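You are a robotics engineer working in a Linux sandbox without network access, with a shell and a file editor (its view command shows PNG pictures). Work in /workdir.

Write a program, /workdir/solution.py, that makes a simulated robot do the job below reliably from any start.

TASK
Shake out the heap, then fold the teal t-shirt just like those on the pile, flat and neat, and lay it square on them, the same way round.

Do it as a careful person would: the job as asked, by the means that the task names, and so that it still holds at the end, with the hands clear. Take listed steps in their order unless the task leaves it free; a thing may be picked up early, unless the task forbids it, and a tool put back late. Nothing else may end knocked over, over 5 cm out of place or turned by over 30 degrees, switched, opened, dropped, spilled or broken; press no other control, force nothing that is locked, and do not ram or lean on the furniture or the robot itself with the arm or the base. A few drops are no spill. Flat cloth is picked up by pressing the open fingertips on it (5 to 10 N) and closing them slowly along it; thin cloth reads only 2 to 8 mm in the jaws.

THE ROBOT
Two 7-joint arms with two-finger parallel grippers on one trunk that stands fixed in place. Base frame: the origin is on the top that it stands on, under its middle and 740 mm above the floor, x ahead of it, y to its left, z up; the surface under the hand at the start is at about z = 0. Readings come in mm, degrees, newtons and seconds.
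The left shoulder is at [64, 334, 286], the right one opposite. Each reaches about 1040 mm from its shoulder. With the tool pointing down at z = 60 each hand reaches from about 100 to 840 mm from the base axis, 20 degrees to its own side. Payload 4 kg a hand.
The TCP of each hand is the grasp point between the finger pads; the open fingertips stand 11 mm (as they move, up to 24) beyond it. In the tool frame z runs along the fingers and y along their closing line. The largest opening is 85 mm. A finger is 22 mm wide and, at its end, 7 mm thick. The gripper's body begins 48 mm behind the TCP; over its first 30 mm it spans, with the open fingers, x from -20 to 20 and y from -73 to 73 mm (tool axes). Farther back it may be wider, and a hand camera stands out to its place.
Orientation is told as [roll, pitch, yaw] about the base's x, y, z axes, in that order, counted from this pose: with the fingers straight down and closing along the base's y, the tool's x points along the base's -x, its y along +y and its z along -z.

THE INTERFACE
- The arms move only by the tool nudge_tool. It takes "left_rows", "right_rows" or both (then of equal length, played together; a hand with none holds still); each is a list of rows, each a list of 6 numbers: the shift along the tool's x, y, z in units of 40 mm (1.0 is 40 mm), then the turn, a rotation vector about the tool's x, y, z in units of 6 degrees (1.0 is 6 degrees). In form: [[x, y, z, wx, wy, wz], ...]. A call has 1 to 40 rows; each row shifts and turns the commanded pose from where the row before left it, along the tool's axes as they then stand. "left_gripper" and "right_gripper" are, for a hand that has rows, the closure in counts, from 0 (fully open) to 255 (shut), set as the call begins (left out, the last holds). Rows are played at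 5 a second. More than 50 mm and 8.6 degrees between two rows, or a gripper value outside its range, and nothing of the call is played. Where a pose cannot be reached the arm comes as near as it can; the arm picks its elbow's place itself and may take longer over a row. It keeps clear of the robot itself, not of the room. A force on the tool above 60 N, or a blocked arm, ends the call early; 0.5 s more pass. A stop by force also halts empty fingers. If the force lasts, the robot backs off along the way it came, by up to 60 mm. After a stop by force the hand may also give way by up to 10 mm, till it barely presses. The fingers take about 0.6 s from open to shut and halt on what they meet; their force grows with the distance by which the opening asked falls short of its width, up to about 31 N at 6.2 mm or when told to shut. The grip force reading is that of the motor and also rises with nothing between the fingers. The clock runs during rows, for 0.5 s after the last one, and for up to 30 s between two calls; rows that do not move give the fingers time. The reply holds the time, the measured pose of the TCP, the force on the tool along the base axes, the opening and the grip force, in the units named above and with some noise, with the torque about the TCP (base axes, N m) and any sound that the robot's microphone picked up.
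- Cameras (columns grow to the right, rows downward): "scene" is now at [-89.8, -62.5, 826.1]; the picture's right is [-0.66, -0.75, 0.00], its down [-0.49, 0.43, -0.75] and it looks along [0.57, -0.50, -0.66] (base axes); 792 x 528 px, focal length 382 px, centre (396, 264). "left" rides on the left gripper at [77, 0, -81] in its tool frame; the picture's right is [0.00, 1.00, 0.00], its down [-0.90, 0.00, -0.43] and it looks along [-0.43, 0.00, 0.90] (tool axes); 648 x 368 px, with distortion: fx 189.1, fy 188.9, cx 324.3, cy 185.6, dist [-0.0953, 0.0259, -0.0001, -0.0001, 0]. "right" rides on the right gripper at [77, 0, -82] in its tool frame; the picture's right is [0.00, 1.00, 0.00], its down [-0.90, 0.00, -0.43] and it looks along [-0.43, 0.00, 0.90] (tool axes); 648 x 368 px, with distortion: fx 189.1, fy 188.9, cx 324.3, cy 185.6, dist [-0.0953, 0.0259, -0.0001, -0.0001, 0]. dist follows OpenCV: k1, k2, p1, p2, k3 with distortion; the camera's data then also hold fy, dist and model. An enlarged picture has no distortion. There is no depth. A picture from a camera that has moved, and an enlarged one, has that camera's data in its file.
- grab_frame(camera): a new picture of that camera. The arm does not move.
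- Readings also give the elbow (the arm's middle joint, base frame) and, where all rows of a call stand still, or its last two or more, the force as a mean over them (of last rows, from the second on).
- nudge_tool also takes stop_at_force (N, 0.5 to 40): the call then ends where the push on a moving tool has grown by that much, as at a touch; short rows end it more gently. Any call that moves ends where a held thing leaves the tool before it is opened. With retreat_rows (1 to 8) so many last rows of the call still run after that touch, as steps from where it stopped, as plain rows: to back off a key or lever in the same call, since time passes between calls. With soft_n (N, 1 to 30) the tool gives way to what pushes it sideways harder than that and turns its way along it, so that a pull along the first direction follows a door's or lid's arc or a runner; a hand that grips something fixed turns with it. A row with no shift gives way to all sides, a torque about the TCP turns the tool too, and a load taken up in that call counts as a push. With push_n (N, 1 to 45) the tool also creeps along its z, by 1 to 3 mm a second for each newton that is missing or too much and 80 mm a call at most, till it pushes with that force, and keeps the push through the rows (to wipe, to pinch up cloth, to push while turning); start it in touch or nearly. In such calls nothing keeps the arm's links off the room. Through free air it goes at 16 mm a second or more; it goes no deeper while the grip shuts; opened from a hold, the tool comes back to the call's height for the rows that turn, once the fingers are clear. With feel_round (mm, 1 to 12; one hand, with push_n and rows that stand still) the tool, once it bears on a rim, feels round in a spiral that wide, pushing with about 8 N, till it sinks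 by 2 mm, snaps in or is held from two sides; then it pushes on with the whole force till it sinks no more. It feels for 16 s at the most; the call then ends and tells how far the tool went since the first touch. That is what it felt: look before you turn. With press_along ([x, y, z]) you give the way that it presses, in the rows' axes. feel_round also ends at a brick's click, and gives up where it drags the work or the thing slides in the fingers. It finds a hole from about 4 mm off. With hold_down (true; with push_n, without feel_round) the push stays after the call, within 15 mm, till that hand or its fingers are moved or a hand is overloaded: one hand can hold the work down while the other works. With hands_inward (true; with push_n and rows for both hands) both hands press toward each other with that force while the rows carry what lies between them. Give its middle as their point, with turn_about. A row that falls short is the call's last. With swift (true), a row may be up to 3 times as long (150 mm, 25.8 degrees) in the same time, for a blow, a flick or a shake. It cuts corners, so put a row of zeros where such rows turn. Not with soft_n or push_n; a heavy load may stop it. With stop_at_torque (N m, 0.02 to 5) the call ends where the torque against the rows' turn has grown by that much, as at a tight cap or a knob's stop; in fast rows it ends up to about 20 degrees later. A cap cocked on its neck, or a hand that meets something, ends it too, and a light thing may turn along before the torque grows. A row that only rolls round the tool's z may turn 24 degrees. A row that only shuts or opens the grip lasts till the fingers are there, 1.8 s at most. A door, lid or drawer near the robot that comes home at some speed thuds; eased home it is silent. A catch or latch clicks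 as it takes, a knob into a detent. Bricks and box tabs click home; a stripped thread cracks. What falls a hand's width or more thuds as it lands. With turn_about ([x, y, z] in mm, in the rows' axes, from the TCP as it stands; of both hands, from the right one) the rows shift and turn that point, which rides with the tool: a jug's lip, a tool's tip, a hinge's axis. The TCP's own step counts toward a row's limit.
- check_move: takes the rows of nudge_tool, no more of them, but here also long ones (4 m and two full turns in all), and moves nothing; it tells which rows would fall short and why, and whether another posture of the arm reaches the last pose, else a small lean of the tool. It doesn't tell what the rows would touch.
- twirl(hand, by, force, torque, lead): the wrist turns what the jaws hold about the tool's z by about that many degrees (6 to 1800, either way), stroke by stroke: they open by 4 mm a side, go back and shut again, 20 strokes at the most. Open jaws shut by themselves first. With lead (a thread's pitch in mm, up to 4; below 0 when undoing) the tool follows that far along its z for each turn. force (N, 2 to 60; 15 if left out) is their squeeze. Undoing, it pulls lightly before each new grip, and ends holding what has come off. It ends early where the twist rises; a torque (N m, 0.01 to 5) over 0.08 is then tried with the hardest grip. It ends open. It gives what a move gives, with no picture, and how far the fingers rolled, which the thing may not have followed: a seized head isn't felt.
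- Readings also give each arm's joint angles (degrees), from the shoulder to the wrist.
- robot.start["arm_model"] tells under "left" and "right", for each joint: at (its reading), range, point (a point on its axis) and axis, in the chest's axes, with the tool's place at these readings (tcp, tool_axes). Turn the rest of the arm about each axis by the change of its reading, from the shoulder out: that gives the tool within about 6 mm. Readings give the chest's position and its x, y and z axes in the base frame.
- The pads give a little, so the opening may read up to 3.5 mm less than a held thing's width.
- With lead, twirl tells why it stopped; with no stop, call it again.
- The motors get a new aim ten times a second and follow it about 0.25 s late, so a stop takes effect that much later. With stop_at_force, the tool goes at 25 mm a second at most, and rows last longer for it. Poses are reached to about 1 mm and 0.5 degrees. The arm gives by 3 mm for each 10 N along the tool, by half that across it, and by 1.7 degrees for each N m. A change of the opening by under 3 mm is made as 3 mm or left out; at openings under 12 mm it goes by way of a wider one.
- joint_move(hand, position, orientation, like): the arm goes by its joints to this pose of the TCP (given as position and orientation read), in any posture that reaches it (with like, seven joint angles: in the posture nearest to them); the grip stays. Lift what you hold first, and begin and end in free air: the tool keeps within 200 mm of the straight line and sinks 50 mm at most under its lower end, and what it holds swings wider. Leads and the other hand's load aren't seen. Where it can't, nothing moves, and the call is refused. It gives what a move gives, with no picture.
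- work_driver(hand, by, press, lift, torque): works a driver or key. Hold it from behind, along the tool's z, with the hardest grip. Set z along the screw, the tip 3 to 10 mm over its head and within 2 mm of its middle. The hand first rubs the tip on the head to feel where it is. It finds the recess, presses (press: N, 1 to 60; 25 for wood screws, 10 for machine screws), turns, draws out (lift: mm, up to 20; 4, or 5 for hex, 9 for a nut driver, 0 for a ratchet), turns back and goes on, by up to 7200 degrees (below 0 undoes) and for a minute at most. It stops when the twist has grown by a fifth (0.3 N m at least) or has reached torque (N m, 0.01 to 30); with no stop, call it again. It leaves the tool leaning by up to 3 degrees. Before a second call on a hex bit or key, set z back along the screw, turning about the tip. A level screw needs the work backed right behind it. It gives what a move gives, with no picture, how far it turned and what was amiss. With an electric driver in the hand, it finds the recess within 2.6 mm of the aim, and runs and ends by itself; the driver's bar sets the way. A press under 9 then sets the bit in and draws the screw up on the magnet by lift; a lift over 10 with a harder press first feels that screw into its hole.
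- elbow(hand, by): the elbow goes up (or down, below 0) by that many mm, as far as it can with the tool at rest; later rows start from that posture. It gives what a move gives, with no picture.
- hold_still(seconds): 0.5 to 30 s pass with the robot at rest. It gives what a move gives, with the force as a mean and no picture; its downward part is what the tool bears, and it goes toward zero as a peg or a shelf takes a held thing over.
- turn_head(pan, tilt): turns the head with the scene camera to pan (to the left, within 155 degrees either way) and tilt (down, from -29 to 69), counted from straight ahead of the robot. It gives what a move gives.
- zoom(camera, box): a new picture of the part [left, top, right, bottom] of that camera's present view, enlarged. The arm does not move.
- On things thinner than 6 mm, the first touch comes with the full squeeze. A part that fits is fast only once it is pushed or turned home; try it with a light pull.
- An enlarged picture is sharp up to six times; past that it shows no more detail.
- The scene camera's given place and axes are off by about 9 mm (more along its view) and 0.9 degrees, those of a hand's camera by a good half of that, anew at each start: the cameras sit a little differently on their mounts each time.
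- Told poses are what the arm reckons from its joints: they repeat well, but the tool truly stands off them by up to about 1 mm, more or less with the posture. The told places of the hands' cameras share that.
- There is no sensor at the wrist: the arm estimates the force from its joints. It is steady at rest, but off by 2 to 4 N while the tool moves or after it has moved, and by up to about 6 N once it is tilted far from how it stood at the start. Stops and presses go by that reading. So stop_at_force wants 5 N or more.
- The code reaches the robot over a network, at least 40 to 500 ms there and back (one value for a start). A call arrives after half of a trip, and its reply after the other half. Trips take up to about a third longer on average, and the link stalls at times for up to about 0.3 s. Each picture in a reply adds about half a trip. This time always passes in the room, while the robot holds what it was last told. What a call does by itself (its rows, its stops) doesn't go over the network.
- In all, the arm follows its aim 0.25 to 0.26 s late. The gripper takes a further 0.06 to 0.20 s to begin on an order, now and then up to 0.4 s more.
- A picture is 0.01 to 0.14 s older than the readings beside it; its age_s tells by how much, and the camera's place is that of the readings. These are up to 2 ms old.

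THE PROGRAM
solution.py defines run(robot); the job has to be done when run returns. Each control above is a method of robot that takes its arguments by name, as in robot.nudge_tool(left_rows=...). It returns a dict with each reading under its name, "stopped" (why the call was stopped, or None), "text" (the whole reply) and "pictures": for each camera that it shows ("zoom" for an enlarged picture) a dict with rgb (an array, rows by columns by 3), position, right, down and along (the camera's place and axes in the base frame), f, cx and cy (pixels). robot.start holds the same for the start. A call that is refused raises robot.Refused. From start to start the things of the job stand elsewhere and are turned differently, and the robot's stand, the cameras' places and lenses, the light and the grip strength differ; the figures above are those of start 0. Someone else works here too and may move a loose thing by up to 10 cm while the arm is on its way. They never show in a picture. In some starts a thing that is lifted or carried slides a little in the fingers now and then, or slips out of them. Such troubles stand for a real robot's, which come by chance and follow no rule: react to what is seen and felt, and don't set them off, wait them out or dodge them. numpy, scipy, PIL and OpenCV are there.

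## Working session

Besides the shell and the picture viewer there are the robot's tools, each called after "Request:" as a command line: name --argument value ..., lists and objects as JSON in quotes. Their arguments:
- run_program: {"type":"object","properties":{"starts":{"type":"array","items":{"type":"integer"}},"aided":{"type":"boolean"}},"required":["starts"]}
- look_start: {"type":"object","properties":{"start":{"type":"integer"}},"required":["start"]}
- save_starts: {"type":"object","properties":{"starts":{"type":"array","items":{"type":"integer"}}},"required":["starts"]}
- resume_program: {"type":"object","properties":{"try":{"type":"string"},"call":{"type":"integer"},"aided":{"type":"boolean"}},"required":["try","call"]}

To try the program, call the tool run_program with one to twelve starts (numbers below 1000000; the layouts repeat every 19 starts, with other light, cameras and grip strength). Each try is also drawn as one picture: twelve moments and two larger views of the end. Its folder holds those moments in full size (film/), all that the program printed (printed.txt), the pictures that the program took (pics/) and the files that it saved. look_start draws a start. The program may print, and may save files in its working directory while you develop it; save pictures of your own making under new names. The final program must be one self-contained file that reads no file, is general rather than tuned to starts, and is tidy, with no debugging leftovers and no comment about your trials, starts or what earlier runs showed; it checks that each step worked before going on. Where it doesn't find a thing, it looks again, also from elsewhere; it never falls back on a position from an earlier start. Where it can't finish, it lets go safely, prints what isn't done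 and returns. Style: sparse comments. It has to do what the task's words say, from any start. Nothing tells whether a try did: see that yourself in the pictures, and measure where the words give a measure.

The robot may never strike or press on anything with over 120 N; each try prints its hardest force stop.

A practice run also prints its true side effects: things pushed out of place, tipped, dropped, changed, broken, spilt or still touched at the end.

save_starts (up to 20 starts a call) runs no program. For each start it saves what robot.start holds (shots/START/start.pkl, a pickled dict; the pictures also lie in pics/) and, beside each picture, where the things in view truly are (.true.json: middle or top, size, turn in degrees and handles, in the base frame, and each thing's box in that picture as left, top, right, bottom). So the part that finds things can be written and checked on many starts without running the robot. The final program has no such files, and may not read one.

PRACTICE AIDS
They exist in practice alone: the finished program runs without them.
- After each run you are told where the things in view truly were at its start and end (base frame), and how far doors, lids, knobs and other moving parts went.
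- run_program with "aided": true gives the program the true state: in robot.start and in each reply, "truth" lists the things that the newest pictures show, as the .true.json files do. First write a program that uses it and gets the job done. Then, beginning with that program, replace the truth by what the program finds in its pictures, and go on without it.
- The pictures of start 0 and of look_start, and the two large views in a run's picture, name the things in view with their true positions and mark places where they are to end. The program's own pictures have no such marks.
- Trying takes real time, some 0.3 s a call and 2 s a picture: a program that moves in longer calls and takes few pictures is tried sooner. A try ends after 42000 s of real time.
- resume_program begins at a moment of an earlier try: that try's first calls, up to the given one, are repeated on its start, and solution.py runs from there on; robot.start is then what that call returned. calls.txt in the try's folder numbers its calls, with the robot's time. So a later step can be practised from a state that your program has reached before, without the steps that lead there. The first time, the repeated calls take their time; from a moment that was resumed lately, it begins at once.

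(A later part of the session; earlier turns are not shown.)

```bash
cd /workdir && cat src/b_plan.py
```

```text
class Frame:
    """A place and a direction u on the table (or a batch of them); v runs to the left of u."""

    def __init__(self, origin, angle):
        self.origin, self.angle = np.asarray(origin, float), np.asarray(angle, float)

    def __getitem__(self, i):
        return Frame(self.origin[i], self.angle[i])

    def world(self, u, v):
        d = heading(self.angle)
        return self.origin + np.asarray(u)[..., None] * d + np.asarray(v)[..., None] * left_of(d)

    def local(self, xy):
        d, offset = heading(self.angle), xy[..., :2] - self.origin
        return np.stack([dot(offset, d), dot(offset, left_of(d))], -1)

    def moved(self, u=0.0, v=0.0, turn=0.0):
        return Frame(self.world(u, v), self.angle + turn)

    def key(self, u, v, z, turn=0.0, play=None, speed=230.0):
        return Key(at(self.world(u, v), z), self.angle + np.radians(turn), play, speed)


class Stack(Frame):
    """A folded shirt or a pile: the origin is the middle of the collar end, u points away from the fold."""

    def __init__(self, origin, angle, length, width, height):
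        super().__init__(origin, angle)
        self.length, self.width, self.height = length, width, height
        self.middle, self.fold = self.world(-length / 2, 0), self.moved(-length)

    def distance(self, xy):
        d = np.abs(self.local(xy) + (self.length / 2, 0)) - (self.length / 2, self.width / 2)
        return norm(np.maximum(d, 0)) + np.minimum(d.max(-1), 0)


class Room:
    """The table top, the walls along it and the pile on it."""

    def __init__(self, middle, axes, half, walls):
        self.middle, self.axes, self.half, self.walls = middle, axes, half, walls
        self.pile = None

    def inside(self, xy):
        return (self.half - np.abs((xy[..., :2] - self.middle) @ self.axes.T)).min(-1)

    def from_wall(self, xy):
        d = np.full(xy.shape[:-1], 1e3)
        for normal, offset in self.walls:
            d = np.minimum(d, offset - xy[..., :2] @ normal)
        return d

    def from_pile(self, xy):
        return np.full(xy.shape[:-1], 1e3) if self.pile is None else self.pile.distance(xy)


FINGER_TIP = 24.0
FINGER_HALF = 11.0
HAND_CAMERA, FREE_VIEW = np.array([77.0, 0.0, -81.0]), np.array([-0.14, 0.0, 0.99])
JOINT_WEIGHTS = np.array([1.5, 1.5, 1.0, 1.0, 0.6, 0.6, 0.5])
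TUCKED = np.radians([[0, 0, 135, 0, 50], [0, 0, 132, 0, 55], [0, 0, 30, 90, 100], [0, 0, 30, -90, 100]])
WALL_MARGINS = np.array([12, 20, 28, 35, 28, 20] + [15] * 10)
PINCH, SET_DOWN, LOOSE, FREE = (12, 35, 9), (20, 50, 30), (45, 85, 60), (150, 85, 60)


def finger_offset(R):
    """From the TCP to where the shut fingertips touch, which is near their lowest corner."""
    tilt = R[..., 2, :1]
    return FINGER_TIP * R[..., 2] - FINGER_HALF * np.abs(tilt) * UP - 8 * np.clip(tilt / 0.3, -1, 1) * R[..., 0] * (1, 1, 0)


class Key:
    """A point of the fingertips' way, with the heading of the edge that they hold.

    play bounds the hand's turn, lean and roll there in degrees; without it the hand goes over from the keys around.
    """

    def __init__(self, tip, yaw, play=None, speed=230.0):
        self.tip, self.yaw, self.play, self.speed = np.asarray(tip, float), yaw, play, speed


class Stroke:
    """Fingertip points with their attitudes, and the joints' way through them."""

    def __init__(self, keys, angles, way, cost, fault):
        self.keys, self.angles, self.way, self.cost, self.fault = keys, angles, way, cost, fault
        self.tips = np.array([k.tip for k in keys])


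def steps(counts):
    """Weights of the keys along a way with counts[i] even steps from key i to key i + 1."""
    s = np.concatenate([[0.0]] + [i + np.arange(1, n + 1) / n for i, n in enumerate(counts)])
    return np.maximum(1 - np.abs(s[:, None] - np.arange(len(counts) + 1)), 0)


def knot_weights(keys):
    """Share of each key with play in the attitude at every key, and those plays."""
    knots = [i for i, k in enumerate(keys) if k.play is not None]
    weights = np.array([np.interp(range(len(keys)), knots, e) for e in np.eye(len(knots))]).T
    return weights, np.radians([keys[i].play for i in knots]), knots


class Search:
    """A population of attitudes for one hand's keys."""

    SIZE, ELITE = 120, 10

    def __init__(self, planner, hand, keys, counts, partner, begin):
        self.planner, self.hand, self.keys, self.begin = planner, hand, keys, begin
        self.tips, self.yaws = np.array([k.tip for k in keys]), np.unwrap([k.yaw for k in keys])
        self.steps = steps(counts)
        self.blend, self.play, knots = knot_weights(keys)
        self.best, rng = None, planner.rng
        guess = planner.easy_lean(hand, self.tips[knots], self.yaws[knots], partner if partner is None else partner[knots])
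        spread = rng.uniform(0.05, 0.6, (self.SIZE, 1, 1))
        self.x = np.clip(guess / np.maximum(self.play, 1e-6), -1, 1) + spread * rng.normal(size=(self.SIZE,) + self.play.shape)
        self.twist, self.flips = rng.normal(0, 0.45, self.SIZE), rng.random((self.SIZE, 2)) < (0.5, 0.12)
        self.noise = 0.22

    def advance(self, others):
        arm, rng = self.planner.arms[self.hand], self.planner.rng
        self.x = self.x.clip(-1, 1)
        offsets = self.x * self.play
        if self.begin:
            q, first = self.begin
            self.flips[:, 0] = abs(wrap(first[0] - self.yaws[0])) > np.pi / 2
        sign = np.where(self.flips[:, :1], -1.0, 1.0)
        if self.begin:
            offsets[:, 0] = wrap(first[0] - self.yaws[0] - np.pi * self.flips[0, 0]), first[1] * sign[0, 0], first[2] * sign[0, 0]
        angles = self.blend @ offsets
        angles = np.stack([angles[..., 0] + self.yaws + np.pi * self.flips[:, :1], sign * angles[..., 1], sign * angles[..., 2]], -1)
        R = attitude(self.steps @ angles)
        p = self.steps @ self.tips - finger_offset(R)
        q, short = (np.tile(q, (self.SIZE, 1)), np.zeros(self.SIZE)) if self.begin else arm.inverse(p[:, 0], R[:, 0], self.twist, self.flips[:, 1])
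        way, miss = arm.follow(q, p, R)
        fault, tight = self.planner.judge(self.hand, way, miss, others)
        fault[:, 0] = 0 if self.begin else fault[:, 0] + np.maximum(short - 2, 0) / 4
        local = 6 * fault + 2 * (fault > 0) + tight + 0.2 * way[..., 2] ** 2 + 0.08 * way[..., 4] ** 2
        own = (self.x ** 2 * np.sqrt(self.play)).sum(-1) * 0.4
        cost = 0.5 * (local.max(-1) + local.mean(-1)) + own.mean(-1) + 0.05 * np.abs(np.diff(offsets, axis=1)).sum((-1, -2))
        order = np.argsort(cost)
        i = order[0]
        self.best = Stroke(self.keys, angles[i], way[i], cost[i], fault[i].max())
        self.balls = arm.balls(way[i])
        share = self.steps @ self.blend
        near = local @ (share / share.sum(0)) + own + 0.1 * cost[:, None]
        pick = rng.choice(order[:self.ELITE], self.SIZE)
        pick[0] = i
        mixed = np.argsort(near, 0)[rng.integers(0, self.ELITE, near.shape), np.arange(near.shape[1])]
        parents = np.where(np.arange(self.SIZE)[:, None] % 2, mixed, pick[:, None])
        noise = self.noise * rng.uniform(0.2, 1.6, self.SIZE) * (np.arange(self.SIZE) > 0)
        self.x = self.x[parents, np.arange(near.shape[1])] + noise[:, None, None] * rng.normal(size=self.x.shape)
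        self.twist = self.twist[pick] + noise * rng.normal(size=self.SIZE)
        self.flips = self.flips[pick] ^ (rng.random(self.flips.shape) < noise[:, None] * (0.8, 0.2))
        self.noise *= 0.85


class Plan(dict):
    """The strokes of the hands that take part."""

    @property
    def cost(self):
        return sum(s.cost for s in self.values())

    @property
    def fault(self):
        return max(s.fault for s in self.values())

    def part(self, *ends):
        return Plan({h: Stroke(s.keys[slice(*ends)], s.angles[slice(*ends)], s.way, s.cost, s.fault) for h, s in self.items()})


class Planner:
    def __init__(self, start):
        chest = np.array(start["chest position"], float)
        self.arms = {h: Arm(start["arm_model"][h], chest) for h in HANDS}
        self.room = None
        self.rng = np.random.default_rng(0)

    def from_robot(self, xy):
        """Distance on the table from the robot's three feet."""
        bases = [norm(xy[..., :2] - arm.shoulder[:2]) - 50 for arm in self.arms.values()]
        return np.min(bases + [segment_distance(xy[..., :2], *POST_FOOT) - 36], 0)

    def clearance(self, hand, balls):
        r = Arm.RADII
        free = [(segment_distance(balls, *POST) - r - 40).min(-1), (norm(balls - HEAD) - r - 140).min(-1)]
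        for h, arm in self.arms.items():
            d = balls - arm.shoulder.astype(np.float32)
            d[..., 2] = np.maximum(d[..., 2], 0)
            free.append((norm(d) - r - 62)[..., 4 if h == hand else 0:].min(-1))
        free.append(gap_between(balls[..., 7:, :], balls[..., :3, :], r[7:], r[:3]))
        if self.room:
            floor = np.where(self.room.from_pile(balls) < r / 2, self.room.pile.height if self.room.pile else 0.0, 0.0)
            above = np.maximum(balls[..., 2] - floor, -self.room.inside(balls)) - r
            free += [above[..., :-1].min(-1), (self.room.from_wall(balls) - r - WALL_MARGINS).min(-1)]
            if self.room.pile:
                tip = balls[..., -1, :] + 0.6 * (balls[..., -1, :] - balls[..., 10, :])
                free.append(3 * np.maximum(self.room.from_pile(tip) - 32, tip[..., 2] - self.room.pile.height))
        return np.min(free, 0)

    def judge(self, hand, way, miss, others=None):
        """Fault (0 where the arm can be) and discomfort along joint ways (..., n, 7)."""
        arm = self.arms[hand]
        balls = arm.balls(way)
        slack, free = arm.slack(way), self.clearance(hand, balls)
        if others is not None:
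            free = np.minimum(free, gap_between(balls, others) - 6)
        straight = np.degrees(np.abs(way[..., 3]))
        jump = np.degrees(np.abs(np.diff(way, axis=-2, prepend=way[..., :1, :])).max(-1))
        fault = (np.maximum(1.5 - slack, 0) + np.maximum(-free, 0) / 4 + np.maximum(miss - 15, 0) / 4
                 + np.maximum(14 - straight, 0) / 2 + np.maximum(jump - 45, 0) / 4)
        return fault, np.minimum(excess(10 - slack, 10) + excess(25 - free, 25) + excess(32 - straight, 20), 4)

    def easy_lean(self, hand, tips, yaws, partner):
        """Turn, lean and roll that bring the wrist to where the arm is at ease."""
        offset = tips[:, :2] - self.arms[hand].shoulder[:2]
        r, height = norm(offset), tips[:, 2] + 334 - self.arms[hand].shoulder[2]
        lean = np.radians(np.arange(0, 91, 5))[:, None]
        fits = np.hypot(r - 334 * np.sin(lean), height - 334 * (1 - np.cos(lean))) < 670 + 40 * np.sin(lean)
        inward = np.where(fits.any(0), np.sin(lean[fits.argmax(0), 0]), 1) - np.maximum(310 - r, 0) / 334
        shift = -inward[:, None] * unit(offset)
        if partner is not None:
            apart = tips[:, :2] - partner[:, :2]
            shift = shift + unit(apart) * np.maximum(230 - norm(apart), 0)[:, None] / 668
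        d = heading(yaws)
        return np.arcsin(np.stack([0 * r, dot(shift, d), -dot(shift, left_of(d))], -1).clip(-1, 1))

    def solve(self, goals, begin=None, still=None, rounds=5):
        """Attitudes for the keys of one or both hands. begin: their joints and attitudes now; still: balls to keep off."""
        tips = {h: np.array([k.tip for k in keys]) for h, keys in goals.items()}
        turns = [np.abs(np.diff(np.unwrap([k.yaw for k in keys]))) * 170 for keys in goals.values()]
        counts = np.ceil(np.max([norm(np.diff(t, axis=0)) for t in tips.values()] + turns, 0) / 60).astype(int).clip(2)
        searches = {h: Search(self, h, keys, counts, tips.get(OTHER[h]), begin and begin[h]) for h, keys in goals.items()}
        for turn in range(2 * rounds):
            for h, search in searches.items():
                other = searches.get(OTHER[h])
                search.advance(other.balls if other and other.best else still)
            plan = Plan({h: s.best for h, s in searches.items()})
            if (turn >= rounds - 1 and plan.fault == 0) or (turn >= 2 and plan.fault > 60 / turn):
                break
        return plan

    def foresee(self, plan, joints, still):
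        """The fault of a plan if it is begun at these joints."""
        ways = {}
        for h, s in plan.items():
            along = steps([8] * (len(s.keys) - 1))
            R = attitude(along @ s.angles)
            ways[h] = self.arms[h].follow(joints[h], along @ s.tips - finger_offset(R), R)
        balls = {h: self.arms[h].balls(way) for h, (way, _) in ways.items()}
        return max(self.judge(h, *ways[h], balls.get(OTHER[h], still))[0][1:].max() for h in plan)

    def strain(self, goals):
        """A quick guess at how hard batches of keys are to reach."""
        total, lines = 0.0, []
        for h, keys in goals.items():
            along = steps([2] * (len(keys) - 1))
            blend, play, _ = knot_weights(keys)
            play = np.degrees(along @ blend @ play)
            tips = along @ np.stack(np.broadcast_arrays(*[k.tip for k in keys]), -2)
            yaws = np.stack(np.broadcast_arrays(*[k.yaw for k in keys]), -1) @ along.T
            xy, shoulder = tips[..., :2], self.arms[h].shoulder[:2]
            r, way = norm(xy - shoulder), bearing(xy - shoulder)
            give = np.hypot(play[:, 1] * np.cos(way - yaws), play[:, 2] * np.sin(way - yaws))
            post = np.stack([-0.21 * (tips[..., 2] + 300), 0 * r], -1)
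            cost = (excess(np.hypot(r, tips[..., 2] + 48) - 670, 50 + 3.5 * give) + excess(310 - r, 50 + 2.5 * give)
                    + excess(140 - segment_distance(xy, post, 0 * post), 40 + give) + excess(130 - segment_distance(post, shoulder, xy), 110)
                    + excess(190 - norm(xy - self.arms[OTHER[h]].shoulder[:2]), 70) + excess(110 - self.room.from_wall(xy), 50)
                    + excess(np.degrees(np.abs(np.unwrap(way))) - 165, 25))
            total = total + cost.max(-1)
            lines.append((xy, shoulder, xy - 150 * unit(xy - shoulder)))
        if len(lines) == 2:
            apart = np.minimum(*[segment_distance(a[0], b[1], b[2]) for a, b in (lines, lines[::-1])])
            crossed = np.all([dot(left_of(a[0] - a[1]), b[0] - a[1]) * dot(left_of(a[0] - a[1]), b[1] - a[1]) < 0 for a, b in (lines, lines[::-1])], 0)
            total = total + excess(170 - np.where(crossed, -apart, apart), 110).max(-1)
        return total

    def route(self, hand, q, goal, others, floor=150.0):
        """Postures that lead from joints q to goal through free air, or None."""
        arm, along, best = self.arms[hand], steps([12] * 3), None
        ends = arm.forward(np.stack([q, goal]))[0]
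        vias = (q + np.array([[1], [2]]) / 3 * (goal - q))[None]
        for size, spread in ((1, 0.0), (60, 0.3), (200, 0.6), (80, 0.3), (80, 0.15), (80, 0.1), (80, 0.05)):
            vias = np.tile(vias, (size, 1, 1))
            spread = spread * self.rng.uniform(0.2, 1.2, (size, 1, 1))
            if size > 100:
                vias[60:] = q + self.rng.uniform((-0.1, 0.8), (0.2, 1.1), (size - 60, 2))[..., None] * (goal - q)
                vias[60:, :, 1:6], spread[60:] = self.rng.choice(TUCKED, (size - 60, 1)), spread[60:] ** 2 / 6
            noise = self.rng.normal(size=(size, 1, 7)) + 0.6 * self.rng.normal(size=(size, 2, 7))
            vias = np.clip(vias + spread * noise, arm.low + 0.1, arm.high - 0.1)
            way = along @ np.concatenate([np.tile(q, (size, 1, 1)), vias, np.tile(goal, (size, 1, 1))], 1)
            fault, tight = (c[:, 2:-1].max(-1) for c in self.judge(hand, way, 0, others))
            p = arm.forward(way)[0]
            lowest = np.minimum(floor, np.min([e[2] + 0.7 * norm(p - e) for e in ends], 0) - 3)
            fault = fault + np.maximum(np.maximum(lowest - p[..., 2], p[..., 2] - 1200), 0).max(-1) / 4
            cost = 10 * fault + 3 * (fault > 0) + tight + 0.3 * norm(np.diff(way, axis=1)).sum(-1)
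            i = cost.argmin()
            if best is None or cost[i] < best[0]:
                best = cost[i], fault[i], tight[i], way[i], p[i], vias[i:i + 1]
            _, fault, tight, way, p, vias = best
            if fault == 0 and tight < 1:
                break
        if fault > 0.5:
            return None
        stops = [0]
        for j in range(2, len(way)):
            i = stops[-1]
            bowed = np.abs(way[i:j + 1] - np.linspace(way[i], way[j], j - i + 1)).max() > 0.02
            if bowed or segment_distance(p[i:j], p[i], p[j]).max() > 70 or p[i:j, 2].min() < min(p[i, 2], p[j, 2]) - 20:
                stops.append(j - 1)
        return way[stops[1:] + [-1]]

    def postures(self, hand, p, angles):
        """Joints for a batch of tool poses, with their balls and their cost."""
        arm = self.arms[hand]
        q, miss = arm.inverse(p, attitude(angles), self.rng.normal(0, 0.3, len(p)))
        fault, tight = self.judge(hand, q[:, None], 5 * miss[:, None])
        return q, arm.balls(q), (50 * (fault > 0) + fault + 2 * tight)[:, 0] + 0.3 * (q[:, 2] ** 2 + q[:, 4] ** 2) + excess(np.abs(q[:, 6]) - 2, 1)

    def aside(self, hand, q, others, sight=None, must=False):
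        """A posture near q that keeps off the balls others and out of a sight (eye, points)."""
        n, arm = 500, self.arms[hand]
        p = at(arm.shoulder[:2] + heading(self.rng.uniform(-3, 3, n)) * self.rng.uniform(280, 480, (n, 1)), self.rng.uniform(230, 480, n))
        options, balls, cost = self.postures(hand, p, self.rng.normal(0, (9, 0.15, 0.15), (n, 3)))
        if not must and arm.forward(q)[0][2] > 90:
            options, balls, cost = np.vstack([options, q]), np.vstack([balls, arm.balls(q)[None]]), np.r_[cost, 0]
        cost = cost + 0.5 * norm((options - q) * JOINT_WEIGHTS) + 3 * excess(60 - gap_between(balls[:, None], others).min(-1), 40)
        if sight:
            cost = cost + 30 * hidden(balls, Arm.RADII + 35, *sight)
        return options[cost.argmin()]

    def viewpoint(self, hand, q, points):
        """Cost and posture for a look from above at the points with the hand's camera, and the camera's place."""
        n, target = 700, points.mean(0)
        angles = self.rng.normal(0, (9, 0.17, 0.17), (n, 3))
        R = attitude(angles)
        ray, far = R @ FREE_VIEW, self.rng.uniform(520, 640, n)
        eye = target - far[:, None] * ray
        options, balls, cost = self.postures(hand, eye - R @ HAND_CAMERA, angles)
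        fixed = fixed_balls(self.arms)
        across = (points - eye[:, None]) @ R
        cut = (np.abs(np.arctan2(-across[..., 0], across[..., 2]) - 0.14) > 0.46).mean(-1)
        covered = hidden(balls[:, :7], Arm.RADII[:7] + 20, eye, points) + hidden(fixed[:, :3], fixed[:, 3], eye, points) + cut
        cost = cost + 30 * covered + (norm(ray[:, :2]) / 0.2) ** 2 + 0.3 * norm((options - q) * JOINT_WEIGHTS)
        i = cost.argmin()
        return cost[i], options[i], eye[i]


def fixed_balls(arms):
    """Balls (x, y, z, radius) that cover the post and the arms' bases."""
    balls = [np.r_[POST[0] + t * (POST[1] - POST[0]), 32] for t in np.linspace(0, 0.8, 18)]
    balls += [np.r_[x, 0, 10, 42] for x in (-55, -15, 25, 50)]
    return np.array(balls + [np.r_[arm.shoulder[:2], z, 58] for arm in arms.values() for z in np.linspace(0, 230, 7)])


def hidden(balls, radii, eye, points):
    """Share of the points that the balls hide from the eye."""
    d = segment_distance(balls[..., :, None, :], eye[..., None, None, :], points)
    return (d < radii[:, None]).any(-2).mean(-1)
```

```bash
cd /workdir && cat src/c_see.py src/f_shape.py
```

```text
class Grid:
    """A square of the table seen from above; rows run along x, columns along y."""

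    def __init__(self, middle, reach, cell):
        self.cell, self.origin = cell, np.asarray(middle, float)[:2] - reach
        self.n = int(2 * reach / cell)
        self.xy = self.origin + cell * np.moveaxis(np.indices((self.n, self.n)), 0, -1)

    def index(self, xy):
        return (xy[..., :2] - self.origin) / self.cell

    def read(self, image, xy, outside=None):
        mode = {"mode": "nearest"} if outside is None else {"cval": outside}
        return ndimage.map_coordinates(image, np.moveaxis(self.index(xy), -1, 0).reshape(2, -1), order=1, **mode).reshape(xy.shape[:-1])

    def outline(self, mask):
        curves = cv2.findContours(mask.astype(np.uint8), cv2.RETR_EXTERNAL, cv2.CHAIN_APPROX_NONE)[0]
        return self.origin + self.cell * max(curves, key=len)[:, 0, ::-1]

    def depth(self, mask):
        """Distance from the mask's edge, negative outside."""
        inside, outside = ndimage.distance_transform_edt(mask), ndimage.distance_transform_edt(~mask)
        return self.cell * np.where(mask, inside - 0.5, 0.5 - outside)


class View:
    """A picture with its camera's place, corrected by the error of that camera's mount."""

    def __init__(self, picture, camera, mounts, balls):
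        self.picture, self.camera, self.mounts, self.balls = picture, camera, mounts, balls
        self.rgb = np.ascontiguousarray(picture["rgb"]).astype(np.float32)
        self.lens = np.array([picture["f"], picture.get("fy", picture["f"])]), np.array([picture["cx"], picture["cy"]]) - 0.5

    def frame(self, error=None):
        error = self.mounts[self.camera] if error is None else error
        axes = unit([self.picture[k] for k in ("right", "down", "along")]).T
        return np.array(self.picture["position"], float) + axes @ error[:3], axes @ rotmat(error[3:])

    def project(self, points):
        eye, axes = self.frame()
        d = (points - eye) @ axes
        uv = d[..., :2] / np.maximum(d[..., 2:], 1e-3)
        if self.picture.get("dist") is not None:
            r2 = np.minimum((uv ** 2).sum(-1, keepdims=True), 9)
            uv = uv * (1 + self.picture["dist"][0] * r2 + self.picture["dist"][1] * r2 ** 2)
        return uv * self.lens[0] + self.lens[1]

    def seen(self, points):
        """Which of the points are in the picture and not behind the robot."""
        uv, eye = self.project(points), self.frame()[0]
        shown = ((uv > 2) & (uv < np.array(self.rgb.shape[1::-1]) - 3)).all(-1)
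        far = norm(points - eye)
        rays = (points - eye) / far[..., None]
        for ball in self.balls:
            d = norm(ball[:3] - eye)
            if d > ball[3]:
                along = rays @ (ball[:3] - eye)
                shown &= (along < math.sqrt(d * d - ball[3] ** 2)) | (along > far + ball[3])
        return shown

    def top(self, grid, z=0.0):
        """The picture as it would look on a plane at height z, and where that is seen."""
        points = at(grid.xy, z)
        uv = self.project(points).astype(np.float32)
        coarse = self.seen(points[::2, ::2]).astype(np.uint8)
        seen = cv2.erode(coarse.repeat(2, 0).repeat(2, 1)[:grid.n, :grid.n], np.ones((3, 3))) > 0
        return cv2.remap(self.rgb, uv[..., 0], uv[..., 1], cv2.INTER_LINEAR), seen


def tints(rgb):
    """Log ratios of green and of blue to red."""
    v = np.log(cv2.GaussianBlur(rgb, (0, 0), 0.7) + 4)
    return v[..., 1:] - v[..., :1]


def wood_tint(tint, where):
    sample = tint[where]
    warm = sample[sample[:, 1] <= np.percentile(sample[:, 1], 50)]
    return np.median(warm, 0)


def is_wood(tint, wood):
    return (np.abs(tint - wood) < (0.15, 0.22)).all(-1)


def is_teal(tint, wood):
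    t = tint - wood
    return (t[..., 0] > 0.52) & (t[..., 1] > 0.8) & (t[..., 1] > t[..., 0] + 0.08)


def find_table(views):
    """The table under the robot as a Room; a side beyond which no floor boards show is a wall."""
    grid = Grid((0, 0), 1250, 6.0)
    tops = [v.top(grid) for v in views]
    near = norm(grid.xy) < 330
    shades = [tints(rgb) for rgb, _ in tops]
    wood = wood_tint(np.array(shades), np.array([seen & near for _, seen in tops]))
    votes = sum(seen * np.where(is_wood(t, wood), 1.0, np.where(is_teal(t, wood), 0.0, -1.0)) for t, (_, seen) in zip(shades, tops))
    known = votes != 0
    points, votes = grid.xy[known], np.sign(votes[known])

    def fit(angle):
        axes = np.array([heading(angle), left_of(heading(angle))])
        local, ends = points @ axes.T, np.array([[-200.0, 200.0]] * 2)
        bins = np.arange(-1800, 1801, 3)
        for k in (0, 1, 0, 1):
            band = (local[:, 1 - k] > ends[1 - k, 0]) & (local[:, 1 - k] < ends[1 - k, 1])
            total = np.r_[0, np.cumsum(np.histogram(local[band, k], bins, weights=votes[band])[0])]
            low, high = np.where(bins < 0, total, np.inf).argmin(), np.where(bins > 0, total, -np.inf).argmax()
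            ends[k] = bins[low], bins[high]
        return total[high] - total[low], angle, axes, ends

    best = max((fit(a) for a in np.radians(np.arange(0, 90, 3))), key=lambda f: f[0])
    _, _, axes, ends = max((fit(best[1] + a) for a in np.radians(np.arange(-2.5, 2.6, 0.25))), key=lambda f: f[0])
    if np.diff(ends).min() < 450:
        raise Failed("the table top was not found")
    local, sides = grid.xy @ axes.T, []
    for k, end in np.ndindex(2, 2):
        beyond = (local[..., k] - ends[k, end]) * (2 * end - 1)
        strip = (beyond > 50) & (beyond < 250) & (local[..., 1 - k] > ends[1 - k, 0]) & (local[..., 1 - k] < ends[1 - k, 1])
        grain = []
        for rgb, seen in tops:
            grey = np.log(rgb.mean(-1) + 4)
            grain.append(np.abs(cv2.GaussianBlur(grey, (0, 0), 0.7) - cv2.GaussianBlur(grey, (0, 0), 2.5))[strip & seen])
        grain = np.concatenate(grain)
        sides.append((np.median(grain) if len(grain) > 200 else 0.0, axes[k] * (2 * end - 1), abs(ends[k, end])))
    boards = max(s[0] for s in sides)
    return Room(ends.mean(1) @ axes, axes, np.diff(ends)[:, 0] / 2, [s[1:] for s in sides if s[0] < 0.35 * boards])


def grain_matches(a, b, grid):
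    """Places where the grain of two top views agrees: point in a, point in b, weight matrix."""
    found, half, reach = [], 24, 20
    for i in range(half + reach, grid.n - half - reach, 30):
        for j in range(half + reach, grid.n - half - reach, 30):
            patch = np.s_[i - half:i + half + 1, j - half:j + half + 1]
            if a[1][patch].mean() < 0.9 or b[1][patch].mean() < 0.9:
                continue
            window = b[0][i - half - reach:i + half + reach + 1, j - half - reach:j + half + reach + 1]
            fit = cv2.matchTemplate(window, a[0][patch], cv2.TM_CCOEFF_NORMED)
            u, v = np.unravel_index(fit.argmax(), fit.shape)
            if fit[u, v] < 0.55 or min(u, v) < 2 or max(u, v) > 2 * reach - 2:
                continue
            du, dv = np.mgrid[-2:3, -2:3].reshape(2, -1)
            c = np.linalg.lstsq(np.stack([du * du / 2, du * dv, dv * dv / 2, du, dv, 1 + 0 * du], 1), fit[u + du, v + dv], rcond=None)[0]
            bend, ways = np.linalg.eigh(-np.array([[c[0], c[1]], [c[1], c[2]]]))
            bend = np.maximum(bend - 0.004, 1e-5)
            shift = np.array([u, v]) - reach + np.clip(ways @ (ways.T @ c[3:5] / (bend + 0.004)), -1, 1)
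            found.append((grid.xy[i, j], grid.xy[i, j] + grid.cell * shift, np.sqrt(bend / 0.1)[:, None] * ways.T))
    return found


def calibrate(views, room, mounts):
    """Finds the cameras' mount errors by making the table's grain agree between the views."""
    grid, names = Grid((200, 0), 750, 2.0), sorted(mounts)
    inside = room.inside(grid.xy) > 20
    spread = np.array([np.r_[[6.0] * 3, [0.011] * 3] * (1 if n == "scene" else 0.6) for n in names])
    for _ in range(2):
        tops = []
        for v in views:
            rgb, seen = v.top(grid)
            tint, good = tints(rgb), seen & inside
            if good.any():
                good &= cv2.erode(cv2.medianBlur(is_wood(tint, wood_tint(tint, good)).astype(np.uint8), 5), np.ones((9, 9))) > 0
            grey = np.log(rgb.mean(-1) + 4)
            tops.append(((cv2.GaussianBlur(grey, (0, 0), 1.0) - cv2.GaussianBlur(grey, (0, 0), 5.0)) * good, good))
        pairs = []
        for a, b in zip(*np.triu_indices(len(views), 1)):
            found = grain_matches(tops[a], tops[b], grid)
            if len(found) >= 4:
                ends = [(views[k], (at([f[side] for f in found], 0) - views[k].frame()[0]) @ views[k].frame()[1]) for side, k in enumerate((a, b))]
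                pairs.append((ends, np.array([f[2] for f in found])))
        if not pairs:
            return

        def misfit(x):
            errors, out = dict(zip(names, x.reshape(-1, 6) * spread)), [x]
            for ends, weight in pairs:
                hits = []
                for view, rays in ends:
                    eye, axes = view.frame(errors[view.camera])
                    rays = rays @ axes.T
                    hits.append(eye[:2] - eye[2] * rays[:, :2] / rays[:, 2:])
                out.append((weight @ (hits[0] - hits[1])[..., None]).ravel())
            return np.concatenate(out)

        x = (np.array([mounts[n] for n in names]) / spread).ravel()
        for loss in ("soft_l1", "cauchy"):
            x = optimize.least_squares(misfit, x, loss=loss, f_scale=1.0, max_nfev=25).x
        mounts.update(zip(names, x.reshape(-1, 6) * spread))


FINGER_BALLS = np.array([(0, s * y, z, r) for s in (-1, 1) for y, z, r in ((45, 0, 19), (50, -25, 24), (55, -50, 27), (20, 8, 19), (22, -20, 24), (15, -55, 36))], float)


def robot_balls(arms, joints, camera):
    """Balls (x, y, z, radius) that cover the robot, as it may hide the table from a camera."""
    balls = list(fixed_balls(arms))
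    for h, arm in arms.items():
        p, R, points, _ = arm.forward(joints[h])
        for a, b, r0, r1 in ((1, 3, 76, 76), (3, 5, 70, 66)):
            balls += [np.r_[points[a] * (1 - t) + points[b] * t, r0 * (1 - t) + r1 * t] for t in np.linspace(0, 1, 9)]
        if camera != h:
            balls += [np.r_[p + R @ b[:3], b[3] + 14] for b in np.array(Arm.TOOL_BALLS, float)]
        balls += [np.r_[p + R @ b[:3], b[3]] for b in FINGER_BALLS]
    return np.array(balls)


def disc(radius):
    n = 2 * int(radius) + 1
    return cv2.getStructuringElement(cv2.MORPH_ELLIPSE, (n, n))


def pile_cover(pile, view, grid, z):
    """The cells that the pile covers or hides in a view's plane at height z."""
    eye = view.frame()[0]
    corners = pile.world(np.array([8, 8, -pile.length - 8, -pile.length - 8]), np.array([1, -1, -1, 1]) * (pile.width / 2 + 8))
    points = np.vstack([eye[:2] + (corners - eye[:2]) * (eye[2] - z) / (eye[2] - h) for h in (0, pile.height)])
    hull = cv2.convexHull(grid.index(points)[:, ::-1].round().astype(np.int32))
    return cv2.fillConvexPoly(np.zeros((grid.n, grid.n), np.uint8), hull, 1) > 0


class Sight:
    """A teal thing as it shows from above, on a plane at height z: the largest, or the one nearest to a point."""

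    def __init__(self, view, wood, room, middle, z, near=None, reach=440, cell=2.0):
        self.view, self.z = view, z
        self.grid = grid = Grid(middle, reach, cell)
        self.rgb, seen = view.top(grid, z)
        tint = tints(self.rgb)
        free = room.inside(grid.xy) > -30
        covered = pile_cover(room.pile, view, grid, z) if room.pile and near is None else np.zeros_like(free)
        teal = cv2.morphologyEx((is_teal(tint, wood) & free & ~covered).astype(np.uint8), cv2.MORPH_OPEN, disc(1))
        if teal.sum() * cell ** 2 < 5000:
            raise LookupError
        teal = cv2.dilate(teal, disc(5 / cell)) & (tint - wood > (0.35, 0.5)).all(-1) & ~covered
        light = self.rgb.mean(-1)
        around = cv2.morphologyEx(teal, cv2.MORPH_CLOSE, disc(40 / cell)) > 0
        pale = around & seen & ~covered & (tint[..., 1] - wood[1] > 0.3) & (light > 1.6 * np.median(light[teal > 0]))
        cloth = cv2.morphologyEx(teal | pale, cv2.MORPH_CLOSE, disc(2))
        _, labels, stats, centres = cv2.connectedComponentsWithStats(cloth)
        areas = stats[1:, cv2.CC_STAT_AREA] * cell ** 2
        merit = areas if near is None else -norm(centres[1:, ::-1] - grid.index(near)) - 1e4 * (areas < 5000)
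        self.mask = ndimage.binary_fill_holes(labels == 1 + merit.argmax())
        self.ink = pale & self.mask
        self.unknown = ~self.mask & (covered | (~seen & ~is_wood(tint, wood)))
        self.depth = grid.depth(self.mask)
        self.outline = grid.outline(self.mask)
        self.area, self.inked = self.mask.sum() * cell ** 2, self.ink.sum() * cell ** 2
        self.middle = grid.xy[self.mask].mean(0)
        self.blind = grid.read(cv2.dilate(self.unknown.astype(np.float32), disc(3)), self.outline) > 0.5

    def inset(self, xy):
        return self.grid.read(self.depth, xy)

    def tips(self, radius=36, blunt=0.44):
        """Points that stick out of the outline: place, way into the cloth, and share of cloth around them."""
        k = disc(radius / self.grid.cell).astype(np.float32)
        sums = [self.grid.read(cv2.filter2D(self.mask * w.astype(np.float32), -1, k / k.sum()), self.outline)
                for w in (np.ones_like(self.depth), self.grid.xy[..., 0], self.grid.xy[..., 1])]
        share, inward = sums[0], unit(np.stack(sums[1:], -1) / sums[0][:, None] - self.outline)
        lowest = ndimage.minimum_filter1d(share, int(radius / self.grid.cell) + 1, mode="wrap")
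        return [(self.outline[i], inward[i], share[i]) for i in np.flatnonzero((share == lowest) & (share < blunt) & ~self.blind)]

    def corners(self, frame, side):
        """The outermost points of the hem and of the sleeve on one side, each with a place to pinch it (as u, v)."""
        local, found = frame.local(self.outline), []
        for direction, low, high in (((-0.7, side), -60, 130), ((0.3, side), 220, 440)):
            i = (local @ unit(direction) - 3 * np.abs(local[:, 0] - local[:, 0].clip(low, high))).argmax()
            cloth = self.grid.xy[self.mask & (norm(self.grid.xy - self.outline[i]) < 40)]
            found.append((local[i], local[i] + 19 * unit(frame.local(cloth.mean(0)) - local[i])))
        return found

    def fit(self, frame, points, scales=(30, 9)):
        """The frame near the given one in which the points (u, v) lie on the outline."""
        x = np.r_[frame.world(230, 0), frame.angle]
        for scale in scales:
            x = optimize.least_squares(lambda x: self.inset(Frame(x[:2], x[2]).moved(-230).world(*points.T)), x,
                                       loss="arctan", f_scale=scale, x_scale=(1, 1, 0.005), max_nfev=30).x
        return Frame(x[:2], x[2]).moved(-230)

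    def side(self, frame, side, low, high):
        """How far the outline lies out from the frame's middle line on one side, between u = low and high."""
        u, v = frame.local(self.outline).T
        there = (u > low) & (u < high) & (v * side > 0)
        return np.median(v[there] * side) if there.any() else 0.0


def as_stack(sight, height, angle=None):
    """The seen thing as a folded shirt; without an angle, its print is taken to lie away from the collar."""
    (x, y), (a, b), turn = cv2.minAreaRect(sight.outline.astype(np.float32))
    middle, turn = np.array([x, y]), np.radians(turn)
    if angle is None:
        angle = bearing(middle - sight.grid.xy[sight.ink].mean(0)) if sight.inked > 300 else turn + np.pi / 2 * (b > a)
    angle = turn + np.pi / 2 * np.round(wrap(angle - turn) / (np.pi / 2))
    for last in (False, False, True):
        u, v = Frame(middle, angle).local(sight.outline).T
        lines = np.array([np.polyfit(u[side], v[side], 1) for side in ((np.abs(u) < 0.7 * u.max()) & (v * s > 0) for s in (1, -1))])
        angle += 0 if last else np.arctan(lines[:, 0].mean())
    fold, collar = np.median(u[(np.abs(v) < 0.7 * v.max()) & (u < 0)]), np.percentile(u, 99)
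    stack = Stack(Frame(middle, angle).world(collar, lines[:, 1].mean()), angle, collar - fold, lines[0, 1] - lines[1, 1], height)
    stack.misfit, stack.stray = np.abs(stack.distance(sight.outline)).mean(), stack.distance(sight.outline).max()
    return stack


def dense(points, step=8.0):
    along = np.r_[0, np.cumsum(norm(np.diff(points, axis=0)))]
    return np.stack([np.interp(np.arange(0, along[-1], step), along, c) for c in points.T], -1)


class Pattern:
    """The spread shirt's outline, laid where it agrees best with what is seen (u from the hem to the collar)."""

    EDGE = dense(np.vstack([OUTLINE, OUTLINE[-2::-1] * (1, -1)]), 6.0)
    INWARD = -left_of(unit(np.gradient(EDGE, axis=0)))

    def __init__(self, sight):
        self.frame = sight.fit(self.rough(sight), self.EDGE, [9])
        points = self.frame.world(*self.EDGE.T)
        self.off = sight.inset(points) * (sight.grid.read(sight.unknown.astype(np.float32), points) < 0.5)
        self.match = (np.abs(self.off) < 9).mean()
        self.face_up = (self.frame.local(sight.grid.xy[sight.ink])[:, 0] < 250).sum() * sight.grid.cell ** 2 > 250

    def rough(self, sight):
        grid, small, found = Grid(sight.middle, 440, 6.0), Grid((0, 0), 300, 6.0), []
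        depth = sight.inset(grid.xy)
        rim = np.stack(np.gradient(depth, grid.cell), -1) * np.exp(-0.5 * (depth / 7) ** 2)[..., None]
        image = np.dstack([rim, depth > 0]).astype(np.float32)
        for angle in np.radians(np.arange(0, 360, 4)):
            frame, kernel = Frame((0, 0), angle).moved(-230), np.zeros((small.n, small.n, 3), np.float32)
            cells = small.index(frame.world(*self.EDGE.T)).round().astype(np.int32)
            kernel[..., 2] = 0.15 * cv2.fillPoly(np.zeros((small.n, small.n), np.uint8), [cells[:, ::-1].copy()], 1)
            np.add.at(kernel, (*cells.T, slice(2)), Frame((0, 0), angle).world(*self.INWARD.T))
            score = cv2.matchTemplate(image, kernel, cv2.TM_CCORR)
            i = np.unravel_index(score.argmax(), score.shape)
            found.append((score[i], Frame(grid.xy[i] + 300, angle).moved(-230)))
        return max(found, key=lambda f: f[0])[1]

    def flaw(self, where=lambda u, v: u >= 0):
        """How far the seen outline is off the pattern at most."""
        return np.abs(self.off[where(*self.EDGE.T)]).max()
```

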